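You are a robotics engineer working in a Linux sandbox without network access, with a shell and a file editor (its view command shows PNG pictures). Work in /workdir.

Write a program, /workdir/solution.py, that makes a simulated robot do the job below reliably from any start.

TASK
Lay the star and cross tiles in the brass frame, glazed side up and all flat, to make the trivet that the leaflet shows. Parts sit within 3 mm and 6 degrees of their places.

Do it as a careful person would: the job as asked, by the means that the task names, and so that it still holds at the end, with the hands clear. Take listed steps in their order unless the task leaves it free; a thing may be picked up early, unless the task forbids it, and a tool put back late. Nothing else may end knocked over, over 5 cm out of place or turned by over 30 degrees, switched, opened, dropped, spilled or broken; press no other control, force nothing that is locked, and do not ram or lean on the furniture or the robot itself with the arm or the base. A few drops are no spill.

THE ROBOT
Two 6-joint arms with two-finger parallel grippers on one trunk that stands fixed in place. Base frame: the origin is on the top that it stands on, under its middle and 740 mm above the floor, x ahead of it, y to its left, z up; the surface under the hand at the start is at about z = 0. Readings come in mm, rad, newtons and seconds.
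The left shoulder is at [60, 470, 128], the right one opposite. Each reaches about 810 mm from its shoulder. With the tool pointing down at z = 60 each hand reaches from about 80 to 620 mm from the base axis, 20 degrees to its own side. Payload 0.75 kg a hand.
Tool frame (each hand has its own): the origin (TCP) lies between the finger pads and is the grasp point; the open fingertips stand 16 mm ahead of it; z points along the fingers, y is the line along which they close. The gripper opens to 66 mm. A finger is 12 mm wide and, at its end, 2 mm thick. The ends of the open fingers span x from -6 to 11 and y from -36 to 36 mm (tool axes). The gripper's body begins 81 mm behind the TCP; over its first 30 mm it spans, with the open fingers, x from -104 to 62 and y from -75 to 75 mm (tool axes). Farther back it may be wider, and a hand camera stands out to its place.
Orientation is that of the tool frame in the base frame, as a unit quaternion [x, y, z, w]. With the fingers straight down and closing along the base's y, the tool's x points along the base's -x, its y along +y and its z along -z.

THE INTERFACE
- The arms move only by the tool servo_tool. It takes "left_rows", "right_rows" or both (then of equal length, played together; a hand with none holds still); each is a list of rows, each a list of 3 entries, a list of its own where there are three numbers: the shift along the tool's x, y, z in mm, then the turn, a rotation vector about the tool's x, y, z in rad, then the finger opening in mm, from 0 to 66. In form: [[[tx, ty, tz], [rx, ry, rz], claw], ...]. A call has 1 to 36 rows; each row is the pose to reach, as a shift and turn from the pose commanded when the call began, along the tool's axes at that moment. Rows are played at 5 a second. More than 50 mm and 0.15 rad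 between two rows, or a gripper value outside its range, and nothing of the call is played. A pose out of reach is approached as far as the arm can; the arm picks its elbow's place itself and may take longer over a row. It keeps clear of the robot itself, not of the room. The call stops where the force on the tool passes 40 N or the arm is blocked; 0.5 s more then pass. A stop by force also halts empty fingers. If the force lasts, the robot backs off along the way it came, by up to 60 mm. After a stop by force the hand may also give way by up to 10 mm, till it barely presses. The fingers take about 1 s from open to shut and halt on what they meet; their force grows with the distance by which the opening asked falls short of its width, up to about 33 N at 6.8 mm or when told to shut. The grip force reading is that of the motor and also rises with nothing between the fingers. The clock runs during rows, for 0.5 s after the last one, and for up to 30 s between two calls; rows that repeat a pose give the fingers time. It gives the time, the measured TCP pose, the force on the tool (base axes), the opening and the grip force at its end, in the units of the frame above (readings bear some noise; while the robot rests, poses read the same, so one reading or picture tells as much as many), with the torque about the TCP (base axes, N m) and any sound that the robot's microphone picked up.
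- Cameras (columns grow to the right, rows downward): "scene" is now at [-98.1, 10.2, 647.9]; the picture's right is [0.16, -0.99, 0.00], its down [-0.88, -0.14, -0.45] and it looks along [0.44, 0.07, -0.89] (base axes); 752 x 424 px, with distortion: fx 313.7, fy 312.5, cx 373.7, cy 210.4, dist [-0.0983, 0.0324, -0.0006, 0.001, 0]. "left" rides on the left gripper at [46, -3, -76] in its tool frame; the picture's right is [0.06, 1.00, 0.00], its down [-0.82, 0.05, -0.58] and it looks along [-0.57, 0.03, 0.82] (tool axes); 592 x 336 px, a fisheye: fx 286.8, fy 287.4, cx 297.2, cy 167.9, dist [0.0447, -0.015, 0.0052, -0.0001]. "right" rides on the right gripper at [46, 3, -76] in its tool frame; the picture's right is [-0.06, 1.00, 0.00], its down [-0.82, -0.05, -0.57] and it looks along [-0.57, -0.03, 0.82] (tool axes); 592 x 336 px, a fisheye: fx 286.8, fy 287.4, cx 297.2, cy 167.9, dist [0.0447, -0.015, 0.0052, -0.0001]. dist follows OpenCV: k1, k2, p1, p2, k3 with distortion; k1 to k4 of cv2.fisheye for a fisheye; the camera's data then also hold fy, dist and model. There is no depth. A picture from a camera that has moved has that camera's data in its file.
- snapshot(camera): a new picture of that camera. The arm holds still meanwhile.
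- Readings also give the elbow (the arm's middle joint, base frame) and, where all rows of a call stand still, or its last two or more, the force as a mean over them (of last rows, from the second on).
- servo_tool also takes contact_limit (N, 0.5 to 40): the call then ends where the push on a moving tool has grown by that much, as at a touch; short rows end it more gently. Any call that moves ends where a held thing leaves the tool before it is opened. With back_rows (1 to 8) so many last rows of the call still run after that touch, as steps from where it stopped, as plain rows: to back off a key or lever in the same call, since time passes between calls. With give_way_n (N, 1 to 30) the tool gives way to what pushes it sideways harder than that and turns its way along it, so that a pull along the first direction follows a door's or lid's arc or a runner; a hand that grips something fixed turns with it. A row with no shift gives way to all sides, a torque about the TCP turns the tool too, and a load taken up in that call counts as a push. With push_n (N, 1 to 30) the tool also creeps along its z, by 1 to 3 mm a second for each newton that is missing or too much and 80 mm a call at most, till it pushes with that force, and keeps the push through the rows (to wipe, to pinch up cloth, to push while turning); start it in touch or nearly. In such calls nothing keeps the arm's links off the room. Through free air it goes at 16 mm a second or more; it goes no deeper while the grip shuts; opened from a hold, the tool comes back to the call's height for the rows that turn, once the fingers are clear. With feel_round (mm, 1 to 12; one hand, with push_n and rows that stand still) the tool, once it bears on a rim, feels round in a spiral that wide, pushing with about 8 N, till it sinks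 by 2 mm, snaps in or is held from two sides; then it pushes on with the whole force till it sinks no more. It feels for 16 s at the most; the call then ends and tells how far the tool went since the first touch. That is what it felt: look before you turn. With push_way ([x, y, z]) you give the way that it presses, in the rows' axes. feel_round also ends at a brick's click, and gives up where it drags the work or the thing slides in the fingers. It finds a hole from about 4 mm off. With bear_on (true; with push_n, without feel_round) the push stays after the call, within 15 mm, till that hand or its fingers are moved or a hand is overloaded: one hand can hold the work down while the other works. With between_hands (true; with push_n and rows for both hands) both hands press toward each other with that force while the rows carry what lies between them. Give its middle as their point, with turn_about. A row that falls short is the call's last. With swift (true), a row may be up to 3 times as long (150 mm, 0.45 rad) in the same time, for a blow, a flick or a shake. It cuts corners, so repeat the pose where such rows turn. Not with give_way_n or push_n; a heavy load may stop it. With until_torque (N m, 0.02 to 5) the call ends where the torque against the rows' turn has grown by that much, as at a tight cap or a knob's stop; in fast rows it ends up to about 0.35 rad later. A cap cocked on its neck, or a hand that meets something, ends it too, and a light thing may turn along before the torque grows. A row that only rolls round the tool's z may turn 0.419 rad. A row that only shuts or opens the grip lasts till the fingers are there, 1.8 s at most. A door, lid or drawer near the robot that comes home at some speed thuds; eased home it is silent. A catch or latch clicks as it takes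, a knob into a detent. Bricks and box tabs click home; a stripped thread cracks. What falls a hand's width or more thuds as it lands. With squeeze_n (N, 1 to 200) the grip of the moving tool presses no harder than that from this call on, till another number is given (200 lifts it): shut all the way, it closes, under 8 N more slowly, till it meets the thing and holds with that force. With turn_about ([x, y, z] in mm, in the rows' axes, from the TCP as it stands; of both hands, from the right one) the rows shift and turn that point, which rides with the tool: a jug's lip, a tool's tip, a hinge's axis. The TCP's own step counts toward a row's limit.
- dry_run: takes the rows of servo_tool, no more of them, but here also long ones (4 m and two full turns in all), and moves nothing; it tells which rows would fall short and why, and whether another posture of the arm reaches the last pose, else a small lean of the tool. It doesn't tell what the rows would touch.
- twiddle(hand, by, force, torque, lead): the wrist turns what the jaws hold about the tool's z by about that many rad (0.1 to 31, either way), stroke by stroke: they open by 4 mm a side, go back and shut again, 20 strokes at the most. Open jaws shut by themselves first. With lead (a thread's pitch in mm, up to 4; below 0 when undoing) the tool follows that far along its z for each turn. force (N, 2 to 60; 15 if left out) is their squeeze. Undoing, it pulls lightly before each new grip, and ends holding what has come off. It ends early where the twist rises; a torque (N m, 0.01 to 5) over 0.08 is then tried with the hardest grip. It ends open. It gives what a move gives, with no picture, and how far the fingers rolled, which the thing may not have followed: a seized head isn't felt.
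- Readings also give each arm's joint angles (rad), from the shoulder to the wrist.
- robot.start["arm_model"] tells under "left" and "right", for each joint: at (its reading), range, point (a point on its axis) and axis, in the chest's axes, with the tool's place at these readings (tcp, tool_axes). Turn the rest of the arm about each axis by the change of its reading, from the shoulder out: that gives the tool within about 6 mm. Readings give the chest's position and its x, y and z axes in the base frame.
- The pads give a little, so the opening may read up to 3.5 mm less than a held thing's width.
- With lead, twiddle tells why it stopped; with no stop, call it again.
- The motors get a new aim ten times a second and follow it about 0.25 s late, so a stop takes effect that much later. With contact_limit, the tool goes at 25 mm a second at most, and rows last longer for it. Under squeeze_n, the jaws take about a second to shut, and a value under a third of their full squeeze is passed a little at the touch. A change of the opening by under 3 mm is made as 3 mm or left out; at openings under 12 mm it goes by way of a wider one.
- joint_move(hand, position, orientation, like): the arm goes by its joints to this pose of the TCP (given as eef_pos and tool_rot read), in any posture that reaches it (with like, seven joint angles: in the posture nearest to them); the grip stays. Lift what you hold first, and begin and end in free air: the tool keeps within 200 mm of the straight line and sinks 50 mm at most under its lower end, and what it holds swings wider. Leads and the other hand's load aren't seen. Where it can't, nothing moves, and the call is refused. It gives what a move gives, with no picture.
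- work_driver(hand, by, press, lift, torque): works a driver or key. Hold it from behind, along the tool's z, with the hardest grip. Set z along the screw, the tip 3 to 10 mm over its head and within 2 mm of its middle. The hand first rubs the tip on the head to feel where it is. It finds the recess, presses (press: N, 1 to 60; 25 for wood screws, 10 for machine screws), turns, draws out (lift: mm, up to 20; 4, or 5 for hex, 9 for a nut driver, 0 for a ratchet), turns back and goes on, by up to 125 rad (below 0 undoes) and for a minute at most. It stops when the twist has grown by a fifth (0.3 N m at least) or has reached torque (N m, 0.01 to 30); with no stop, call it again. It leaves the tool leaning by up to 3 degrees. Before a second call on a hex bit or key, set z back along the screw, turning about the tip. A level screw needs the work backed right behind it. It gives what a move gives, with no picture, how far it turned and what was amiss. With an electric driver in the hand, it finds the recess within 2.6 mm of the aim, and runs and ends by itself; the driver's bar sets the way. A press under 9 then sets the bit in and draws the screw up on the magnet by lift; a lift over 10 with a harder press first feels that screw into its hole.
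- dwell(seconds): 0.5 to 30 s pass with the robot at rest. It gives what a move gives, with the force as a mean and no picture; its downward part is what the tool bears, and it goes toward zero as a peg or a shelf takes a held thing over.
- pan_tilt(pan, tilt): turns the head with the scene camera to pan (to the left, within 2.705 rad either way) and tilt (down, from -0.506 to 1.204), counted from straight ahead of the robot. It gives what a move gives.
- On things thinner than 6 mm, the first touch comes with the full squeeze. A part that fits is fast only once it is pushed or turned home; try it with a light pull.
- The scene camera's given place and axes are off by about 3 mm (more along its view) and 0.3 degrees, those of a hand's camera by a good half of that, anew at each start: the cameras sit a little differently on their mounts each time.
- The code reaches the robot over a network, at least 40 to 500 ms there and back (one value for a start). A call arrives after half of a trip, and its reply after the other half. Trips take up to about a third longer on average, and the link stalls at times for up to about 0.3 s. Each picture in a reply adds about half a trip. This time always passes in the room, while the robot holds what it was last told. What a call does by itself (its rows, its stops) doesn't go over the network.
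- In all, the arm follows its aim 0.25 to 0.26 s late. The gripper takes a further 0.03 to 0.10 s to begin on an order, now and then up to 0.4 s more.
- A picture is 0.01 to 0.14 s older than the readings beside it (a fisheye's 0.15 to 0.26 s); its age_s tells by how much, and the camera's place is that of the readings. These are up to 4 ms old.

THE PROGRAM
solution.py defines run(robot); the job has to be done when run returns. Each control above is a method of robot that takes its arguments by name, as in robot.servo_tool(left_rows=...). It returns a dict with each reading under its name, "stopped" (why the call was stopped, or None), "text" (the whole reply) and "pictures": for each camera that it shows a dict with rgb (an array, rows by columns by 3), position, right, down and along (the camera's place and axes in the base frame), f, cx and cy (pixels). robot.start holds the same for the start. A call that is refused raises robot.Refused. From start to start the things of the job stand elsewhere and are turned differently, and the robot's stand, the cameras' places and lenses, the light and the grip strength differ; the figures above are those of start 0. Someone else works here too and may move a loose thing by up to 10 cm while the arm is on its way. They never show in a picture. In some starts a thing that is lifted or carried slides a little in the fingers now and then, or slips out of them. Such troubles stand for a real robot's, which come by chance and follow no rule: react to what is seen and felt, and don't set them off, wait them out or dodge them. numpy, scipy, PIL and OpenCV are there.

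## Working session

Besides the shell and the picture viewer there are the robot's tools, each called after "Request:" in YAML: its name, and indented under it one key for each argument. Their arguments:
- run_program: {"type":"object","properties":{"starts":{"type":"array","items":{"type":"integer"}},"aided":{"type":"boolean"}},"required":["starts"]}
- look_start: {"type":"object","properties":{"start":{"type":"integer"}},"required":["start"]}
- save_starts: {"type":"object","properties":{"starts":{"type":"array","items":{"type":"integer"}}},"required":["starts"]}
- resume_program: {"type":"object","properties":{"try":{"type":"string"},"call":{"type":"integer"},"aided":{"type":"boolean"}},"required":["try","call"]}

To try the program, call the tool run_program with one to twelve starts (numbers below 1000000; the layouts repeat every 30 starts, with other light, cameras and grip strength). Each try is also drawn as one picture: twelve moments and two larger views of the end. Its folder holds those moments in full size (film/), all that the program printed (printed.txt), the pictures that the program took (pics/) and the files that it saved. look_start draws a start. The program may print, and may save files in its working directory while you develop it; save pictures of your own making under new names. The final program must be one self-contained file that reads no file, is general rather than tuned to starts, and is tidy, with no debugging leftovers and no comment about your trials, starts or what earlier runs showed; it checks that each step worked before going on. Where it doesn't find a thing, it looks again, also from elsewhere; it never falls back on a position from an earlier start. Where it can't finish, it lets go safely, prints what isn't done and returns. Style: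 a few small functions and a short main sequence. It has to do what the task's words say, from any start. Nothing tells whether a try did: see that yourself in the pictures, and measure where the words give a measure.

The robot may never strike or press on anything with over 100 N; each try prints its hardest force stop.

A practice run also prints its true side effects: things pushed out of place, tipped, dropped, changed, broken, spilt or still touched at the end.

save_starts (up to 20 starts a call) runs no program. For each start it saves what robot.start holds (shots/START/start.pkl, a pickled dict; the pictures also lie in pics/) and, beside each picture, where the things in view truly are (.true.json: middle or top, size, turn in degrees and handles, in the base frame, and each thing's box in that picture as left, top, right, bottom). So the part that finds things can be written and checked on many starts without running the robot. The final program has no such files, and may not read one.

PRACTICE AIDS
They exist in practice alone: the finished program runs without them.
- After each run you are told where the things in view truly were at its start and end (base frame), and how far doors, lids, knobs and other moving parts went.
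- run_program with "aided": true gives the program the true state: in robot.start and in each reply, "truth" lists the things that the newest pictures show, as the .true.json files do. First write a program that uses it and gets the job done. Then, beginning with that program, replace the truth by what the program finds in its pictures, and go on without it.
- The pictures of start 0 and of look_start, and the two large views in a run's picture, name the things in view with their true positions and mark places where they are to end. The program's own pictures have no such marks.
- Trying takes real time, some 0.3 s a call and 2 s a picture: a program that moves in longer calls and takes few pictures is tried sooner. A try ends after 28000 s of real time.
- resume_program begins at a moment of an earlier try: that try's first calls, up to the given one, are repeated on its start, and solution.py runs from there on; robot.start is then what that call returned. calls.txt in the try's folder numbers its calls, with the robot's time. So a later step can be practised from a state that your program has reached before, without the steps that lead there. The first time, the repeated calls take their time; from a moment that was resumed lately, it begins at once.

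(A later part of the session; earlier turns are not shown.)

```bash
cd /workdir; cat src/a_geom.py src/b_shapes.py src/c_view.py
```

```text
import collections
import contextlib
import copy
import functools
import itertools

import cv2
import numpy as np
from scipy.spatial.transform import Rotation
from scipy.stats import siegelslopes

X, Y, Z = np.eye(3)


class Setback(Exception):
    """A step didn't work, so things may not be where they were."""


# ---------------------------------------------------------------- poses (4 x 4, mm)

def unit(v):
    return v / (np.linalg.norm(v, axis=-1, keepdims=True) + 1e-9)


def pose(position=(0, 0, 0), rotation=None):
    T = np.eye(4)
    T[:3, 3] = position
    if rotation is not None:
        T[:3, :3] = rotation
    return T


def shift(x=0.0, y=0.0, z=0.0):
    return pose((x, y, z))


def turn(axis, degrees):
    c, s = np.cos(np.radians(degrees)), np.sin(np.radians(degrees))
    x, y, z = axis
    skew = np.array([[0, -z, y], [z, 0, -x], [-y, x, 0]])
    return pose(rotation=c * np.eye(3) + s * skew + (1 - c) * np.outer(axis, axis))


def inv(T):
    return pose(-T[:3, :3].T @ T[:3, 3], T[:3, :3].T)


def apply(T, points):
    return points @ T[:3, :3].T + T[:3, 3]


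def rotvec(T):
    return cv2.Rodrigues(np.ascontiguousarray(T[:3, :3]))[0].ravel()


def twist(step):
    """The pose for a shift and a rotation vector."""
    return pose(step[:3], cv2.Rodrigues(np.array(step[3:], float))[0])


def untwist(T):
    return np.r_[T[:3, 3], rotvec(T)]


def angle(T):
    return np.degrees(np.arccos(np.clip((np.trace(T[:3, :3]) - 1) / 2, -1, 1)))


def distance(A, B):
    return np.linalg.norm(A[:3, 3] - B[:3, 3])


def tilt(T):
    return np.degrees(np.arccos(np.clip(T[2, 2], -1, 1)))


def heading(T):
    return np.degrees(np.arctan2(T[1, 0] - T[0, 1], T[0, 0] + T[1, 1]))


def above(T, height):
    return shift(z=height) @ T


def wrap(degrees, period=360):
    return (degrees + period / 2) % period - period / 2


# ---------------------------------------------------------------- the parts

PITCH = 66.0                    # from one star's middle to the next
LEG = PITCH / 2 * (1 - 0.5 ** 0.5)      # the width of a corner tile's leg, half that of a cross's arm
THICK = 14.0
PAINT = {name: np.array(rgb, float) for name, rgb in dict(
    black=(35, 33, 33), teal=(55, 175, 180), navy=(25, 55, 70), blue=(40, 60, 160),
    white=(225, 220, 210), yellow=(215, 185, 75), rust=(160, 95, 45),
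    clay=(190, 170, 140)).items()}
SAMPLE = np.dtype([("point", float, 3), ("along", float, 3), ("inward", float, 3),
                   ("faces", float, (2, 3)), ("hue", float, 3), ("line", bool), ("grazing", float)])


def stroke(a, b, inward, faces, hue=(0, 0, 0), line=False, step=1.5, grazing=0.12):
    """Samples of one straight edge, which shows while one of its faces is seen at more than a grazing angle.

    hue is the change of colour toward inward, where known; line marks a thin stripe."""
    a, b = np.array(a, float), np.array(b, float)
    count = max(1, round(np.linalg.norm(b - a) / step))
    edge = np.zeros(count, SAMPLE)
    edge["point"] = a + np.outer((np.arange(count) + 0.5) / count, b - a)
    edge["along"] = (b - a) / count
    edge["inward"], edge["faces"], edge["line"], edge["grazing"] = inward, faces, line, grazing
    edge["hue"] = unit(np.array(hue, float))
    return edge


def sides(outline, z):
    """Ends and outward normal of each side of a counter-clockwise outline at height z."""
    points = np.c_[outline, np.full(len(outline), z)]
    return [(a, b, unit(np.cross(b - a, Z))) for a, b in zip(points, np.roll(points, -1, 0))]


def inset(outline, by):
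    after = np.array([normal[:2] for _, _, normal in sides(outline, 0)])
    before = np.roll(after, 1, 0)
    return outline - by * (before + after) / (1 + (before * after).sum(1))[:, None]


def spun(points, count):
    return [np.array(points) @ turn(Z, 360 * k / count)[:2, :2].T for k in range(count)]


def square(half):
    return np.vstack(spun([(half, half)], 4))


def dot(x, y, radius):
    return np.vstack(spun([(radius, 0)], max(6, round(4 * radius)))) + (x, y)


def petal(start, end, half_width):
    along = np.linspace(-1, 1, round((end - start) / 2))
    half = np.c_[(start + end) / 2 + along * (end - start) / 2, -half_width * (1 - along ** 2) ** 0.83]
    return np.vstack([half[:-1], half[:0:-1] * (1, -1)])


class Shape:
    """Anything whose edges can be looked for in a picture, within so many pixels at each stage of a rough fit."""

    def __init__(self, edges, reaches=(4, 3, 2)):
        self.edges, self.reaches = edges, reaches

    def shown(self, points, eye):
        return np.ones(len(points), bool)


class Tile(Shape):
    """A prism, glazed on its upper part and tapered at its foot, with its origin at half its thickness."""

    def __init__(self, name, pattern, folds, glaze, border, motifs):
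        self.name, self.folds = name, folds
        self.outline = inset(pattern, 0.5)
        self.middle = np.r_[(self.outline.min(0) + self.outline.max(0)) / 2, 0]
        top, edges = THICK / 2, []
        walls, feet = sides(self.outline, 0), sides(inset(pattern, 2.0), -top)
        self.corners = np.array([a + top * Z for a, _, _ in walls] + [a - 2 * Z for a, _, _ in walls]
                                + [a for a, _, _ in feet])
        for (a, b, normal), (_, _, before), (c, d, _) in zip(walls, walls[-1:] + walls, feet):
            edges.append(stroke(c, d, Z, (-Z, unit(normal - 0.28 * Z))))
            edges.append(stroke(a + 6.5 * Z, b + 6.5 * Z, -normal, (Z, normal)))
            edges.append(stroke(a + 1.3 * Z, b + 1.3 * Z, Z, (normal, normal), PAINT[glaze] - PAINT["clay"]))
            if np.cross(before, normal)[2] > 0:
                edges.append(stroke(a - 2 * Z, a + 6.5 * Z, b - a, (before, normal)))
                edges.append(stroke(c, a - 2 * Z, b - a, (before, normal)))
        painted = [stroke(a, b, -normal, (Z, Z), PAINT[border] - PAINT[glaze], line=True, grazing=0.4)
                   for a, b, normal in sides(inset(pattern, 2.6), top)]
        painted += [stroke(a, b, -normal, (Z, Z), PAINT[paint] - PAINT[ground], grazing=0.4)
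                    for figures, paint, ground in motifs for figure in figures for a, b, normal in sides(figure, top)]
        super().__init__(np.concatenate(edges + painted))
        self.face = Shape(np.concatenate(painted))
        self.coarse = self.edges[~self.edges["line"]][::3]
        core = np.c_[inset(self.outline, 4), np.full(len(self.outline), top)]
        self.pushable = np.linspace(core, np.roll(core, -1, 0), 12).reshape(-1, 3)     # spots for a fingertip

    def clearance(self, points):
        """How far points lie outside the prism."""
        side = np.roll(self.outline, -1, 0) - self.outline
        away = points[:, None, :2] - self.outline
        along = np.clip((away * side).sum(2) / (side * side).sum(1), 0, 1)
        beside = np.linalg.norm(away - along[..., None] * side, axis=2).min(1)
        passes = (away[..., 1] < 0) != (away[..., 1] < side[:, 1])
        inside = (passes & (away[..., 0] < away[..., 1] * side[:, 0] / (side[:, 1] + 1e-9))).sum(1) % 2
        return np.maximum(np.where(inside, -beside, beside), np.abs(points[:, 2]) - THICK / 2)

    def shown(self, points, eye):
        """Which points of the surface the prism itself doesn't hide from the eye."""
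        ray = eye - points
        rise = np.where(np.abs(ray[:, 2]) < 1e-6, 1e-6, ray[:, 2])
        leave = (np.sign(rise) * THICK / 2 - points[:, 2]) / rise
        core = self.corners[-len(self.outline):, :2] * 0.99
        side = np.roll(core, -1, 0) - core
        gap = core[None] - points[:, None, :2]
        across = ray[:, :1] * side[:, 1] - ray[:, 1:2] * side[:, 0] + 1e-9
        t = (gap[..., 0] * side[:, 1] - gap[..., 1] * side[:, 0]) / across
        s = (gap[..., 0] * ray[:, 1:2] - gap[..., 1] * ray[:, :1]) / across
        return ~((t > 1e-3) & (t < leave[:, None]) & (s > 0) & (s < 1) & (across < 0)).any(1)


class Piece:
    """A tile at a pose."""

    def __init__(self, kind, T):
        self.kind, self.pose = kind, T

    def moved(self, T):
        return Piece(self.kind, T @ self.pose)

    def middle(self):
        return apply(self.pose, self.kind.middle)

    def slices(self):
        return [apply(self.pose, np.c_[self.kind.outline, np.full(len(self.kind.outline), z)]) for z in (0, -7, 7)]

    def clearance(self, points):
        return self.kind.clearance(apply(inv(self.pose), points))

    def marks(self):
        """The edges that are painted on it, in fewer and longer samples."""
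        edges = self.kind.face.edges[::3].copy()
        edges["point"] = apply(self.pose, edges["point"])
        for name, scale in (("along", 3), ("inward", 1), ("faces", 1)):
            edges[name] = scale * edges[name] @ self.pose[:3, :3].T
        return edges


def make_tiles(r=PITCH / 2, w=LEG):
    star = np.vstack(spun([(r, 0), (r - w, w)], 8))
    cross = np.vstack(spun([(w, -w), (r - w, -w), (r, 0), (r - w, w)], 4))
    edge = np.array([(-r, 0), (r, 0), (r - w, w), (w, w), (w, r - w), (0, r), (-w, r - w), (-w, w), (w - r, w)])
    corner = np.array([(0, 0), (r, 0), (r - w, w), (w, w), (w, r - w), (0, r)])

    def flower(ground, outer, inner):
        return [(spun(petal(6.55, 24.3, 3.73), 8), outer, ground), (spun(petal(10.3, 20.6, 1.47), 8), inner, outer),
                ([dot(0, 0, 5.7)], outer, ground), ([dot(0, 0, 3.22)], inner, outer),
                (spun(dot(16.12, 6.68, 1.47), 8), inner, ground)]

    edge_motifs = [([spun(petal(7.67, 25.37, 3.66), 4)[1] - (0, w)], "navy", "teal"),
                   ([dot(9.03 * k, 4.87 - w, 1.2) for k in range(-2, 3)], "navy", "teal")]
    corner_motifs = [([dot(4.9 + 7.08 * i - w, 4.9 + 7.08 * j - w, 1.28) for i, j in
                       ((0, 0), (1, 0), (2, 0), (0, 1), (0, 2))], "yellow", "black")]
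    cross_motifs = [(spun(petal(4.67, 25.41, 3.63), 4), "blue", "yellow"), ([dot(0, 0, 2.94)], "white", "yellow")]
    return (Tile("corner", corner - w, 1, "black", "yellow", corner_motifs),
            Tile("edge", edge - (0, w), 1, "teal", "navy", edge_motifs),
            Tile("blue star", star, 8, "blue", "white", flower("blue", "white", "yellow")),
            Tile("white star", star, 8, "white", "rust", flower("white", "rust", "blue")),
            Tile("cross", cross, 4, "yellow", "blue", cross_motifs))


def make_frame():
    """The edges of the brass frame, with its origin in the middle of its floor."""
    edges = []
    for k in range(4):
        out, along = turn(Z, 90 * k)[:3, :2].T
        for half, z, inward, face, grazing, hue in (
                (66.65, 0, -out, -out, 0.12, (-0.2, 0.3, 1)), (66.62, RIM - 2.37, Z, -out, 0.12, (1, 1, 0.7)),
                (67.96, RIM, out, Z, 0.12, (1, 1, 0.8)), (78.17, RIM, -out, unit(Z + 1.3 * out), 0.12, (1, 1, 0.8)),
                (80, RIM - 2.04, -out, -out, -0.1, (1, -0.5, -0.6)), (80, RIM - 2.04, Z, out, 0.1, (1, 0.8, 0.4)),
                (80, RIM - 14.24, Z, out, 0.4, (1, 0, -1))):
            a, b = (half * (out + side * along) + z * Z for side in (-1, 1))
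            edges.append(stroke(a, b, inward, (face, face), hue, step=3, grazing=grazing))
        for stud, side in itertools.product(range(-10, 10), (X, Y, -X, -Y)):
            at, across = 73 * out + 7.3 * stud * along + RIM * Z + 1.4 * side, np.cross(side, Z)
            edges.append(stroke(at - 1.1 * across, at + 1.1 * across, side, (Z, Z), (-1, -1, -1), line=True))
    return np.concatenate(edges)


class Fingers(Shape):
    """The fingers' silhouette at an opening, in the tool frame."""

    def __init__(self, gap):
        edges, self.hulls = [], []
        for side in (-1, 1):
            def at(*points):
                return (np.array(points, float) + (0, gap / 2, 0)) * (1, side, 1)
            front, back, rim, ridge, heel = at((8.31, -0.08, 16), (-1.52, -0.08, 16.1), (8.31, 1.94, 16),
                                               (12.41, 11.3, -5), (-16.47, 4.07, -25))
            for a, b, inward, step in ((front - X, back + X, side * Y, 0.5), (rim + (ridge - rim) / 20, ridge, -X, 1),
                                       (back + (heel - back) / 20, heel, side * Y, 1.5)):
                edges.append(stroke(a, b, inward, (-Z, -Z), (-1, -1, -1), step=step))
            self.hulls.append(np.vstack([rim, front, back, at((-31, 8, -65), (-5, 45, -65), (20.2, 29.2, -45))]))
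            self.hulls.append(at((28, 4.5, -45), (10, 4.5, -45), (-10, 6, -68), (-10, 36, -68), (28, 33, -47)))
        super().__init__(np.concatenate(edges))


def finger_points(gap):
    """Points round the ends of both fingers, those of the very tips first."""
    return np.array([(x, side * (gap / 2 + y), 16 - up) for up in (0, 5, 11, 19, 29) for side in (-1, 1)
                     for x in np.linspace(-1.5 - 0.365 * up, 8.3 + 0.195 * up, 3) for y in (0.1 * up, 1.9 + 0.445 * up)])


FLOOR = 9.0                     # the height of the frame's floor over the table
RIM = 10.2                      # the rim's height over the frame's floor
BRIM = np.array([(x, y, z) for x, y in square(80) for z in (-FLOOR, THICK)])      # the corners of the filled frame
EASEL = np.array([(x, y, z) for x, z in ((0, 0), (185, 0), (148, 265)) for y in (-210, 210)])   # from the sheet's foot
TIP = np.array([3.4, 0, 16])    # the middle between the fingertips, in the tool frame
FRAME = make_frame()
TILES = CORNER, EDGE, BLUE_STAR, WHITE_STAR, CROSS = make_tiles()


# ---------------------------------------------------------------- pictures

class View:
    """A picture with its lens and its place."""

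    def __init__(self, picture, place=None):
        self.rgb = np.asarray(picture["rgb"], np.float32)
        self.focal = np.array([picture["f"], picture["fy"]])
        self.centre = np.array([picture["cx"], picture["cy"]])
        self.dist, self.fisheye = picture["dist"], picture["model"] == "fisheye"
        axes = Rotation.from_matrix(np.c_[picture["right"], picture["down"], picture["along"]])
        self.place = pose(picture["position"], axes.as_matrix()) if place is None else place
        glare = cv2.erode((self.rgb.min(2) > 243).astype(np.uint8), np.ones((5, 5)))
        self.clear = 1 - glare                  # 0 where nothing can be seen of the work

    def project(self, points):
        x, y, z = np.moveaxis((points - self.place[:3, 3]) @ self.place[:3, :3], -1, 0)
        if self.fisheye:
            radius = np.hypot(x, y) + 1e-9
            off = np.minimum(np.arctan2(radius, z), 1.6)
            scale = off * np.polyval([*self.dist[::-1], 1], off ** 2) / radius
            return np.stack([x * scale, y * scale], -1) * self.focal + self.centre
        x, y = x / np.maximum(z, 1), y / np.maximum(z, 1)
        k1, k2, p1, p2, k3 = self.dist
        r2 = x * x + y * y
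        scale = np.polyval([k3, k2, k1, 1], r2)
        return np.stack([x * scale + 2 * p1 * x * y + p2 * (r2 + 2 * x * x),
                         y * scale + 2 * p2 * x * y + p1 * (r2 + 2 * y * y)], -1) * self.focal + self.centre

    def colours(self, pixels):
        return cv2.remap(self.rgb, pixels.astype(np.float32), None, cv2.INTER_LINEAR,
                         borderMode=cv2.BORDER_REPLICATE)

    def sees(self, pixels):
        height, width = self.clear.shape
        u, v = np.moveaxis(np.clip(pixels, -1, 9999).round().astype(int), -1, 0)
        inside = (u > 1) & (v > 1) & (u < width - 2) & (v < height - 2)
        return inside & (self.clear[v.clip(0, height - 1), u.clip(0, width - 1)] > 0)


class Outline:
    """The edges of a shape at a pose as they should appear in a view."""

    def __init__(self, view, shape, T):
        eye = apply(inv(T), view.place[:3, 3])
        edges = shape.edges
        facing = np.einsum("nij,nj->ni", edges["faces"], unit(eye - edges["point"])).max(1)
        edges = edges[facing > edges["grazing"]]
        edges = edges[shape.shown(edges["point"], eye)]
        points = apply(T, edges["point"])
        pixels = view.project(points)
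        seen = view.sees(pixels)
        self.edges, self.points, self.pixels = edges[seen], points[seen], pixels[seen]
        slope = (view.project(self.points[:, None] + 0.1 * np.eye(3)) - self.pixels[:, None]) / 0.1
        along = np.einsum("ni,nij->nj", self.edges["along"] @ T[:3, :3].T, slope)
        inward = np.einsum("ni,nij->nj", self.edges["inward"] @ T[:3, :3].T, slope)
        self.length, self.along = np.linalg.norm(along, axis=1), unit(along)
        normal = self.along[:, ::-1] * (1, -1)
        self.normal = normal * np.where((normal * inward).sum(1) < 0, -1, 1)[:, None]
        self.slope = np.einsum("nij,nj->ni", slope, self.normal)    # pixels across the edge for each mm

    def search(self, view, reach):
        """How far each edge lies from its place in the picture (pixels), and how clearly it shows."""
        steps = np.arange(-2 * reach - 4, 2 * reach + 5) / 2
        path = self.pixels[:, None] + steps[:, None] * self.normal[:, None]
        strip = sum(view.colours(path + k * self.along[:, None]) for k in (-1, 0, 1)) / 3
        rise = (strip[:, 4:-2] + strip[:, 5:-1] - strip[:, 2:-4] - strip[:, 1:-5]) / 4
        ridge = (2 * strip[:, 3:-3] - strip[:, 6:] - strip[:, :-6]) / 3
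        change = np.where(self.edges["line"][:, None, None], ridge, rise)
        hue = self.edges["hue"]
        answer = np.where(hue.any(1)[:, None], np.einsum("nsc,nc->ns", change, hue), np.linalg.norm(change, axis=2))
        before, here, after = answer[:, :-2], answer[:, 1:-1], answer[:, 2:]
        steps = steps[4:-4]
        peaks = np.where((here >= before) & (here > after) & (here > 0), here, 0)
        rows, best = np.arange(len(hue)), np.argmax(np.sqrt(peaks) * np.exp(-(steps / reach) ** 2), 1)
        before, here, after = before[rows, best], here[rows, best], after[rows, best]
        offset = steps[best] + np.clip(0.25 * (before - after) / (before - 2 * here + after - 1e-6), -0.25, 0.25)
        strength = peaks[rows, best] * view.sees(self.pixels + offset[:, None] * self.normal)
        return offset, np.clip((strength - 3) / 9, 0, 1)

    def agreement(self, view):
        offset, clarity = self.search(view, 2)
        return clarity * np.exp(-offset ** 2)


def fit(view, shape, T, reaches=(6, 4, 3, 2, 2), prior=None, slack=(20, 20, 20, 0.5, 0.5, 0.5)):
    """Moves a pose till the shape's edges lie on the picture's, held to prior within slack (mm, rad)."""
    prior, stiffness = T if prior is None else prior, np.diag(1 / np.square(slack))
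    for reach in reaches:
        outline = Outline(view, shape, T)
        if len(outline.edges) < 8:
            break
        offset, clarity = outline.search(view, reach)
        rates = np.c_[outline.slope, np.cross(outline.points - T[:3, 3], outline.slope)]
        back = np.r_[prior[:3, 3] - T[:3, 3], rotvec(prior @ inv(T))]
        step = np.zeros(6)
        for spread in (1, 0.5, 0.25, 0.2):
            weights = clarity / (1 + ((offset - rates @ step) / (spread * reach)) ** 2) ** 2
            weighted = rates.T * weights
            step = np.linalg.solve(weighted @ rates + stiffness, weighted @ offset + stiffness @ back)
        T = pose(T[:3, 3] + step[:3], twist(step)[:3, :3] @ T[:3, :3])
    return T


def support(view, shape, T):
    """The share of a shape's expected edges that the picture shows, and their length in pixels."""
    outline = Outline(view, shape, T)
    if len(outline.edges) < 8:
        return 0.0, 0.0
    return np.average(outline.agreement(view), weights=outline.length), outline.length.sum()


def evidence(view, shape, T):
    """The share of a shape's edges that the picture shows on its worst side or in their worst direction."""
    outline = Outline(view, shape, T)
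    if len(outline.edges) < 8:
        return 0.0
    ways = np.vstack(spun([(1, 0)], 12))
    around = unit(outline.pixels - np.average(outline.pixels, 0, outline.length))
    weights = np.r_[np.exp(3 * ways @ around.T - 3), (ways @ outline.along.T) ** 4] * outline.length
    return (weights @ outline.agreement(view) / np.maximum(weights.sum(1), 25)).min()


def merit(view, shape, T):
    share, length = support(view, shape, T)
    return (share - 0.35) * length ** 0.75


def relocate(view, shape, T, span, slack=(4, 4, 3, 0.07, 0.07, 0.1)):
    """The best pose for a shape within span of where it is expected, and how well it shows there (0 to 1)."""
    best = functools.partial(merit, view, shape)
    steps = [(0, 0)] + [step for far in (1.5, 3, 5, 7.5, 10, 13, 17, 21, 26, 31, 36, 42) if far <= span
                        for step in np.vstack(spun([(far, 0)], round(4 + min(2 * far, 16 + far))))]
    poses = [fit(view, shape, shift(*step) @ T, shape.reaches, slack=slack) for step in steps]
    T = max((fit(view, shape, at, reaches, slack=slack) for at in sorted(poses, key=best)[-4:]
             for reaches in ((5, 3, 2, 2), (12, 8, 5, 3, 2, 2))), key=best)
    return T, (support(view, shape, T)[0] + evidence(view, shape, T)) / 2


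def trivet(view, frame, laid, trusted):
    """The shape of the frame as far as its tiles leave it in sight, with the faces of the trusted ones."""
    bare = covered(view, [apply(frame, cut) for piece in laid for cut in piece.slices()])
    rim = FRAME[bare.sees(bare.project(apply(frame, FRAME["point"])))]
    return Shape(np.concatenate([rim] + [piece.marks() for piece in trusted]), (8, 5, 3))


def covered(view, polygons, margin=3):
    """The view without what lies behind these polygons in space."""
    hidden = np.zeros_like(view.clear)
    for polygon in polygons:
        border = np.linspace(polygon, np.roll(polygon, -1, 0), 6, endpoint=False, axis=1).reshape(-1, 3)
        cv2.fillPoly(hidden, [view.project(border).round().astype(np.int32)], 1)
    view = copy.copy(view)
    view.clear = view.clear & (1 - cv2.dilate(hidden, cv2.getStructuringElement(cv2.MORPH_ELLIPSE, (2 * margin + 1,) * 2)))
    return view
```

```bash
cd /workdir; cat src/d_find.py src/d_table.py src/e_arm.py
```

```text
# ---------------------------------------------------------------- knowing a tile from near by

def resting_turns(kind):
    """The ways in which a tile can lie: glaze up, propped on something, on an edge, glaze down."""
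    step = 15 if kind is CORNER else 9
    lying = np.arange(0, 360 / kind.folds, step)
    around = np.arange(0, 360, step)
    ways = [[turn(Z, yaw) @ face for yaw in lying] for face in (np.eye(4), turn(X, 180))]
    if kind.folds == 1:
        ways += [[turn(Z, yaw) @ turn(axis, lean) for yaw in around] for axis in (X, Y) for lean in (-26, 26)]
    backs = {CORNER: (0, 90, 225), EDGE: (0, 135, 225), CROSS: (45,)}.get(kind, (22.5,))
    return ways + [[turn(Z, yaw) @ turn(X, 82) @ turn(Z, back) for yaw in around] for back in backs]


class Patch:
    """What a view shows round a point, square to the line of sight at a pixel a mm, as edges of eight directions."""

    def __init__(self, view, point, reach):
        self.point, self.reach, self.half = point, reach, reach + 42
        self.sight = point - view.place[:3, 3]
        right = unit(np.cross(view.place[:3, 1], self.sight))
        self.axes = np.array([right, np.cross(unit(self.sight), right), unit(self.sight)])
        ticks = np.arange(-self.half, self.half + 0.1, 0.5)
        pixels = view.project(point + np.dstack(np.meshgrid(ticks, ticks)) @ self.axes[:2])
        picture, seen = cv2.pyrDown(view.colours(pixels)), view.sees(pixels[::2, ::2])
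        across, down = (cv2.Sobel(picture, -1, *order) / 8 for order in ((1, 0), (0, 1)))
        slopes = [np.linalg.norm(np.cos(a) * across + np.sin(a) * down, axis=2) for a in np.arange(8) * np.pi / 8]
        edges = [np.where(seen, np.tanh(np.maximum(slopes[k] - 2 * slopes[k - 4], 0) / 8), 0.3) for k in range(8)]
        edges = [cv2.GaussianBlur(cv2.dilate(edge.astype(np.float32), np.ones((3, 3))), (0, 0), 1) for edge in edges]
        self.windows = np.lib.stride_tricks.sliding_window_view(np.array(edges) - 0.4, (2 * reach + 1,) * 2, (1, 2))

    def match(self, kind, turned):
        """The best score and pose for a tile that is turned so."""
        edges = kind.coarse[(kind.coarse["faces"] @ (self.axes[2] @ turned[:3, :3])).min(1) < -0.2]
        into = (self.axes @ turned[:3, :3]).T
        points, along = (edges["point"] - kind.middle) @ into, edges["along"] @ into
        spots = np.round(points[:, :2] / (1 + points[:, 2:] / np.linalg.norm(self.sight))).astype(int) + 42
        way = np.round(np.arctan2(along[:, 0], -along[:, 1]) * 8 / np.pi).astype(int) % 8
        weights = np.linalg.norm(along[:, :2], axis=1).astype(np.float32)
        scores = np.tensordot(weights, self.windows[way, spots[:, 1], spots[:, 0]], 1)
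        row, column = np.unravel_index(scores.argmax(), scores.shape)
        middle = self.point + np.array([column - self.reach, row - self.reach]) @ self.axes[:2]
        return scores.max() / np.sqrt(weights.sum()), pose(middle) @ turned @ pose(-kind.middle)


def guesses(view, point, kinds, reach):
    """Rough poses for each way of lying, the likeliest first."""
    patch, found = Patch(view, point, reach), []
    for kind in kinds:
        for way in resting_turns(kind):
            matches = sorted((patch.match(kind, turned) for turned in way), key=lambda match: -match[0])
            other = next((match for match in matches if angle(inv(match[1]) @ matches[0][1]) > 40), None)
            found += [(score, Piece(kind, T)) for score, T in filter(None, (matches[0], other))]
    return [piece for _, piece in sorted(found, key=lambda guess: -guess[0])]


def carry_over(view, piece):
    """A tile's pose in another view, whose place is only known to some millimetres."""
    matched = Patch(view, piece.middle(), 14).match(piece.kind, pose(rotation=piece.pose[:3, :3]))[1]
    return max((fit(view, piece.kind, T, slack=(4, 4, 4, 0.08, 0.08, 0.08)) for T in (piece.pose, matched)),
               key=lambda T: merit(view, piece.kind, T))


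def candidates(view, point, kinds=TILES, reach=24, known=()):
    """The few tiles near a point that fit a view best, other than those that are known."""
    pieces = [Piece(piece.kind, fit(view, piece.kind, piece.pose, (7, 5, 4, 3, 2, 2), slack=(8, 8, 5, 0.2, 0.2, 0.2)))
              for piece in guesses(view, point, kinds, reach)[:30]]
    pieces = [piece for piece in pieces if not any(
        other.kind is piece.kind and np.linalg.norm(other.middle() - piece.middle()) < 14 for other in known)]
    return sorted(pieces, key=lambda piece: -merit(view, piece.kind, piece.pose))[:4]


def recognise(views, pieces):
    """The candidate that fits all views best, as it lies in the last one, and the evidence for it."""
    fits = [(piece.kind, [carry_over(view, piece) for view in views]) for piece in pieces]
    kind, poses = max(fits, key=lambda found: sum(merit(view, found[0], T) for view, T in zip(views, found[1])))
    return Piece(kind, poses[-1]), np.mean([evidence(view, kind, T) for view, T in zip(views, poses)])


# ---------------------------------------------------------------- the table from the head

CELL = 2.0                      # mm of the table for each pixel of its map
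GRID = np.dstack(np.meshgrid(np.arange(-20, 780, CELL), np.arange(-620, 620, CELL), indexing="ij"))
FEET = (0, 0, 70), (60, 470, 120), (60, -470, 120)      # what the robot stands on or hides: x, y, radius


def disc(radius):
    return cv2.getStructuringElement(cv2.MORPH_ELLIPSE, (2 * round(radius / CELL) + 1,) * 2)


def largest(mask):
    _, labels, stats, _ = cv2.connectedComponentsWithStats(mask)
    return labels == 1 + stats[1:, cv2.CC_STAT_AREA].argmax()


def solid(mask, radius):
    """The parts of a mask in which a disc has room."""
    mask = cv2.morphologyEx(mask.astype(np.uint8), cv2.MORPH_OPEN, disc(radius))
    if not mask.any():
        raise Setback("the table and the leaflet aren't to be seen")
    return mask


def cells(points):
    return np.clip(np.round((points[..., :2] - GRID[0, 0]) / CELL), 0, np.array(GRID.shape[:2]) - 1).astype(np.int32)


def region(points, margin=0):
    """The part of the map that these points span, with a margin round it or, below 0, within it."""
    inside = cv2.fillConvexPoly(np.zeros(GRID.shape[:2], np.uint8), cv2.convexHull(cells(points)[:, ::-1]), 1)
    return (cv2.dilate if margin > 0 else cv2.erode)(inside, disc(abs(margin))) > 0


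def shadow(view, corners):
    """The part of the map that a thing with these corners hides."""
    eye = view.place[:3, 3]
    return region(eye + (corners - eye) * eye[2] / (eye[2] - corners[:, 2:]), 8)


def plan_view(view, height):
    pixels = view.project(np.dstack([GRID, np.full(GRID.shape[:2], height)]))
    return view.colours(pixels), view.sees(pixels)


def find_frame(view):
    """The pose of the square ring of brass."""
    rgb, seen = plan_view(view, 18)
    brass = np.clip((rgb[..., :2].min(2) - rgb[..., 2]) / (rgb[..., 1] + 20), 0, 0.5) * seen
    ticks, best = np.arange(-130, 131, CELL), (-np.inf, None)
    for yaw in range(-45, 45, 2):
        out = np.abs(np.dstack(np.meshgrid(ticks, ticks, indexing="ij")) @ turn(Z, yaw)[:2, :2]).max(2)
        ring, beside = np.abs(out - 73) < 5, np.abs(np.abs(out - 73) - 14) < 3
        scores = cv2.filter2D(brass, -1, ring / ring.sum() - beside / beside.sum())
        if scores.max() > best[0]:
            best = scores.max(), shift(*GRID.reshape(-1, 2)[scores.argmax()], FLOOR) @ turn(Z, yaw)
    if best[0] < 0.1:
        raise Setback("the frame isn't to be seen")
    return best[1]


def find_leaflet(grey, frame):
    """The middle of the sheet's foot, with x pointing into the easel, which faces the frame."""
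    points, columns = GRID[grey], np.flatnonzero(grey.any(0))
    edge = GRID[grey.argmax(0)[columns], columns]
    edge = edge[edge[:, 0] < np.percentile(edge[:, 0], 25) + 50]
    slope, offset = siegelslopes(edge[:, 0], edge[:, 1])
    near = shift(x=offset) @ turn(Z, -np.degrees(np.arctan(slope)))
    points = apply(inv(near), np.c_[points, np.zeros(len(points))])
    near = near @ shift(y=points[points[:, 0] < 60, 1].mean())
    return near if frame[0, 3] < offset else near @ shift(x=EASEL[:, 0].max()) @ turn(Z, 180)


def oddness(rgb):
    """How little each place looks like anything that goes on in a line from it, as cloths and rims do."""
    rgb = cv2.GaussianBlur(np.sqrt(rgb + 10), (0, 0), 1)
    size, least = rgb.shape[1::-1], np.full(rgb.shape[:2], np.inf, np.float32)
    for way in np.radians(np.arange(0, 360, 3)):
        total = np.zeros_like(least)
        for far in np.arange(16, 100, 12) / CELL:
            moved = cv2.warpAffine(rgb, np.array([[1, 0, far * np.cos(way)], [0, 1, far * np.sin(way)]]), size,
                                   borderMode=cv2.BORDER_REPLICATE)
            total += np.minimum(cv2.transform(cv2.absdiff(moved, rgb), np.ones((1, 3))), 6)
        least = np.minimum(least, total / 7)
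    return least


class Table:
    """What the head sees: the frame, the leaflet, the spots that may be tiles, and the bare cloth."""

    def __init__(self, view):
        rgb, seen = plan_view(view, 0)
        smooth = cv2.GaussianBlur(rgb, (0, 0), 1.5) + 10
        green = largest(solid(seen & (smooth[..., 1] > 1.14 * smooth[..., 0]), 4))
        red, lit, blue = np.moveaxis(smooth / np.median(smooth[green], 0), 2, 0)
        cloth = GRID[solid(seen & (np.abs(red / lit - 1) < 0.12), 25) > 0]
        grey = largest(solid(region(cloth) & (red > 1.15 * lit) & (blue > 0.77 * red) & (blue > 0.45), 4))
        self.frame = find_frame(view)
        self.leaflet = find_leaflet(region(GRID[grey]), self.frame)
        easel, rim = apply(self.leaflet, EASEL), apply(self.frame, BRIM)
        room, hidden = region(cloth, -12), shadow(view, easel)
        feet = np.min([np.linalg.norm(GRID - (x, y), axis=2) - radius for x, y, radius in FEET], 0)
        odd = oddness(plan_view(view, 13)[0]) * (room & ~hidden & (feet > 0))
        plain = (np.abs(red / lit - 1) < 0.15) & (odd < 1.5)
        self.bare = cv2.distanceTransform((room & plain & ~hidden & (feet > 55)).astype(np.uint8), cv2.DIST_L2, 5) * CELL
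        self.taken = ~(room & (plain | hidden | shadow(view, rim))) | region(easel, 10)    # where the frame can't slide
        self.shown = np.clip(odd - 1.2, 0, 1.5)
        self.odd = self.shown.copy()            # what no known thing accounts for
        self.odd[hidden & ~self.taken] = 0.1
        self.odd[region(rim, 8)] = 0.2

    def room_at(self, points):
        """How far the bare cloth reaches round these points."""
        return self.bare[tuple(cells(points).T)]

    def trace(self, piece):
        """How much shows where a tile should be."""
        return self.shown[region(piece.slices()[0], 8)].sum()

    def explain(self, piece):
        """Takes a known tile off the map of odd places, where it may show a little off."""
        self.odd[region(piece.slices()[0], 8)] = 0
        self.odd[region(piece.slices()[0], 18)] *= 0.5

    def next_spot(self, blanks):
        """The oddest spot, where each look in vain counts against those round it."""
        blobs = cv2.GaussianBlur(self.odd, (0, 0), 9 / CELL) + cv2.GaussianBlur(self.odd, (0, 0), 18 / CELL)
        for blank in blanks:
            blobs *= 1 - 0.65 * np.exp(-(np.linalg.norm(GRID - blank[:2], axis=2) / 32) ** 4)
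        return np.r_[GRID.reshape(-1, 2)[blobs.argmax()], 13]


# ---------------------------------------------------------------- the arms

DOWN = pose(rotation=np.diag([-1.0, 1.0, -1.0]))
OPEN = 66.0
UPPER, FORE, HAND = np.array([60.0, 0, 300]), 300.0, 199.75
STRETCH = 600.0                 # how far the wrist gets from the shoulder
RANGES = np.array([(-2.95, 2.95), (-1.7, 1.18), (0.42, 3.03), (-2.95, 2.95), (0.2, 2.16), (-3.0, 3.0)]).T
SPARE = np.array([0.1, 0.06, 0.27, 0.1, 0.12, 0.12])       # of the ranges, kept for corrections


def tip(tool):
    return apply(tool, TIP)


class Arm:
    """One arm with the camera on its hand. Poses are those of its readings."""

    def __init__(self, robot, name):
        self.robot, self.name, self.opening = robot, name, OPEN
        self.shoulder = np.array([60, 470 if name == "left" else -470, 127.9])
        self.home = shift(300, self.shoulder[1], 290) @ DOWN
        self.read(robot.start)
        self.aim, self.way, self.sure = self.tool, np.ones(6), False
        self.frame = None                       # the frame's pose as this arm last saw it
        self.held = None                        # the tile in the fingers, in the tool frame
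        view = View(robot.start["pictures"][name])
        view.place = inv(self.tool) @ view.place
        fingers = fit(view, Fingers(self.gap), np.eye(4), (16, 12, 8, 5, 3, 2, 2),
                      slack=(2, 2, 2, 0.002, 0.002, 0.002))
        self.mount = inv(fingers) @ view.place

    def read(self, reply):
        self.tool = pose(reply[self.name + "_eef_pos"], Rotation.from_quat(reply[self.name + "_tool_rot"]).as_matrix())
        self.gap, self.joints = reply[self.name + "_finger_gap"], list(reply[self.name + "_joint angles"])
        self.lift = reply[self.name + "_ft_force"][2]

    def look(self):
        view = View(self.robot.snapshot(camera=self.name)["pictures"][self.name], self.tool @ self.mount)
        return covered(view, [apply(self.tool, hull) for hull in Fingers(self.gap).hulls])

    def elbow(self, angles):
        return pose(self.shoulder) @ turn(Z, np.degrees(angles[0])) @ turn(Y, np.degrees(angles[1])) @ pose(UPPER)

    def forward(self, angles):
        elbow, roll, pitch, spin = np.degrees(angles[2:])
        return (self.elbow(angles) @ turn(Y, elbow) @ shift(z=FORE)
                @ turn(Z, roll) @ turn(Y, pitch) @ turn(Z, spin) @ shift(z=HAND))

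    def angles(self, T):
        wrist = apply(T, -HAND * Z) - self.shoulder
        upper, span = np.linalg.norm(UPPER), np.linalg.norm(wrist)
        crank = np.arctan2(UPPER[0], UPPER[2])
        raised = np.arccos(np.clip((upper ** 2 + span ** 2 - FORE ** 2) / (2 * upper * span), -1, 1))
        bent = np.arccos(np.clip((span ** 2 - upper ** 2 - FORE ** 2) / (2 * upper * FORE), -1, 1))
        waist, shoulder = np.arctan2(wrist[1], wrist[0]), np.arccos(wrist[2] / span) - raised - crank
        M = inv(turn(Z, np.degrees(waist)) @ turn(Y, np.degrees(shoulder + bent + crank))) @ T
        return np.array([waist, shoulder, bent + crank, np.arctan2(M[1, 2], M[0, 2]),
                         np.arccos(np.clip(M[2, 2], -1, 1)), np.arctan2(M[2, 1], -M[2, 0])])

    def reaches(self, T, spare=0):
        angles = self.angles(T)
        return bool(np.all((RANGES[0] + spare < angles) & (angles < RANGES[1] - spare)))

    def drawn_in(self, T):
        """The pose, moved toward the shoulder where the outstretched arm would fall short of it."""
        x, y, z = apply(T, -HAND * Z) - self.shoulder
        return pose(np.array([x, y, 0]) * min(0, np.sqrt((STRETCH ** 2 - z ** 2) / (x ** 2 + y ** 2)) - 1)) @ T

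    def lead(self, T, way):
        """How far the joints' aims must be ahead to make up for weight and friction, as each falls or rises."""
        out = np.linalg.norm((apply(T, -HAND * Z) - self.shoulder)[:2])
        return np.where(way < 0, (-2, -0.07 * out, -17, -3, -4, -2), (1.5, -0.011 * out, -1, 3, 4, 2)) / 1000

    def line(self, start, end, count):
        """Poses on the straight way between two, with a soft start and stop."""
        first, last = self.angles(start), self.angles(end)
        shares = (1 - np.cos(np.linspace(0, np.pi, count + 1))) / 2
        return [pose(start[:3, 3] + share * (end - start)[:3, 3], self.forward(first + share * (last - first))[:3, :3])
                for share in shares]

    def play(self, aims):
        for first in range(0, len(aims), 36):
            steps = [untwist(inv(self.aim) @ aim) for aim in aims[first:first + 36]]
            rows = [[step[:3].tolist(), step[3:].tolist(), float(self.opening)] for step in steps]
            reply = self.robot.servo_tool(**{self.name + "_rows": rows})
            self.read(reply)
            self.aim = aims[first + len(rows) - 1]
            trouble = reply["stopped"] or next((key for key in reply if "out of reach" in key), None)
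            if trouble:
                self.lose_aim(trouble)

    def lose_aim(self, trouble):
        self.aim, self.sure = self.tool, False
        raise Setback(f"the {self.name} arm didn't get there: {trouble}")

    def glide(self, T):
        """Goes straight to T. Over a short way, a joint that keeps its direction keeps the lead that it has."""
        T = self.drawn_in(T)
        start, far = self.angles(self.tool), distance(self.tool, T)
        change, present = self.angles(T) - start, self.angles(self.aim) - start
        way = np.where(np.abs(change) > 0.0015, np.sign(change), self.way)
        extra = np.where((way == self.way) & (far < 30), present - self.lead(self.tool, way), 0)
        count = int(max(3 + 1.1 * np.sqrt(far), 13 * np.abs(change[3:]).max(), angle(inv(self.tool) @ T) / 4.6))
        aims = [self.forward(np.clip(self.angles(at) + self.lead(at, way) + extra, *RANGES))
                for at in self.line(self.tool, T, count)]
        self.way = way
        self.play(evened([self.aim] + aims + aims[-1:]))
        if self.sure and (distance(self.tool, T) > 22 or angle(inv(self.tool) @ T) > 6):
            self.lose_aim("it came to rest far off")

    def push(self, by):
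        """Moves the aim on slowly, whatever holds the hand back."""
        count = 2 + int(np.linalg.norm(by) / 3)
        self.play([pose(by * min(1, (k + 1) / count)) @ self.aim for k in range(count + 1)])

    def touch_down(self):
        """Sinks in small steps till what the hand holds bears on something."""
        free = self.lift
        for _ in range(6):
            self.push(-3 * Z)
            if self.lift > free + 6:
                return

    def grip(self, opening):
        rows = 2 + int(abs(opening - self.gap) / 12)
        self.opening = opening
        self.play([self.aim] * rows)

    def regain_aim(self):
        """After a stop the robot's aim isn't known; a move by the joints sets it, where there is room for one."""
        here, quaternion = self.tool, Rotation.from_matrix(self.tool[:3, :3]).as_quat().tolist()
        if not self.sure:
            with contextlib.suppress(self.robot.Refused):
                self.read(self.robot.joint_move(hand=self.name, position=here[:3, 3].tolist(), orientation=quaternion,
                                                like=self.joints))
                self.aim, self.sure = here, True


def evened(poses):
    """The poses after the first, with more between those that are too far apart for one row."""
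    rows = []
    for start, end in zip(poses, poses[1:]):
        step = untwist(inv(start) @ end)
        count = 1 + int(max(np.linalg.norm(step[:3]) / 45, np.linalg.norm(step[3:]) / 0.14))
        rows += [start @ twist(step * (k + 1) / count) for k in range(count)]
    return rows
```

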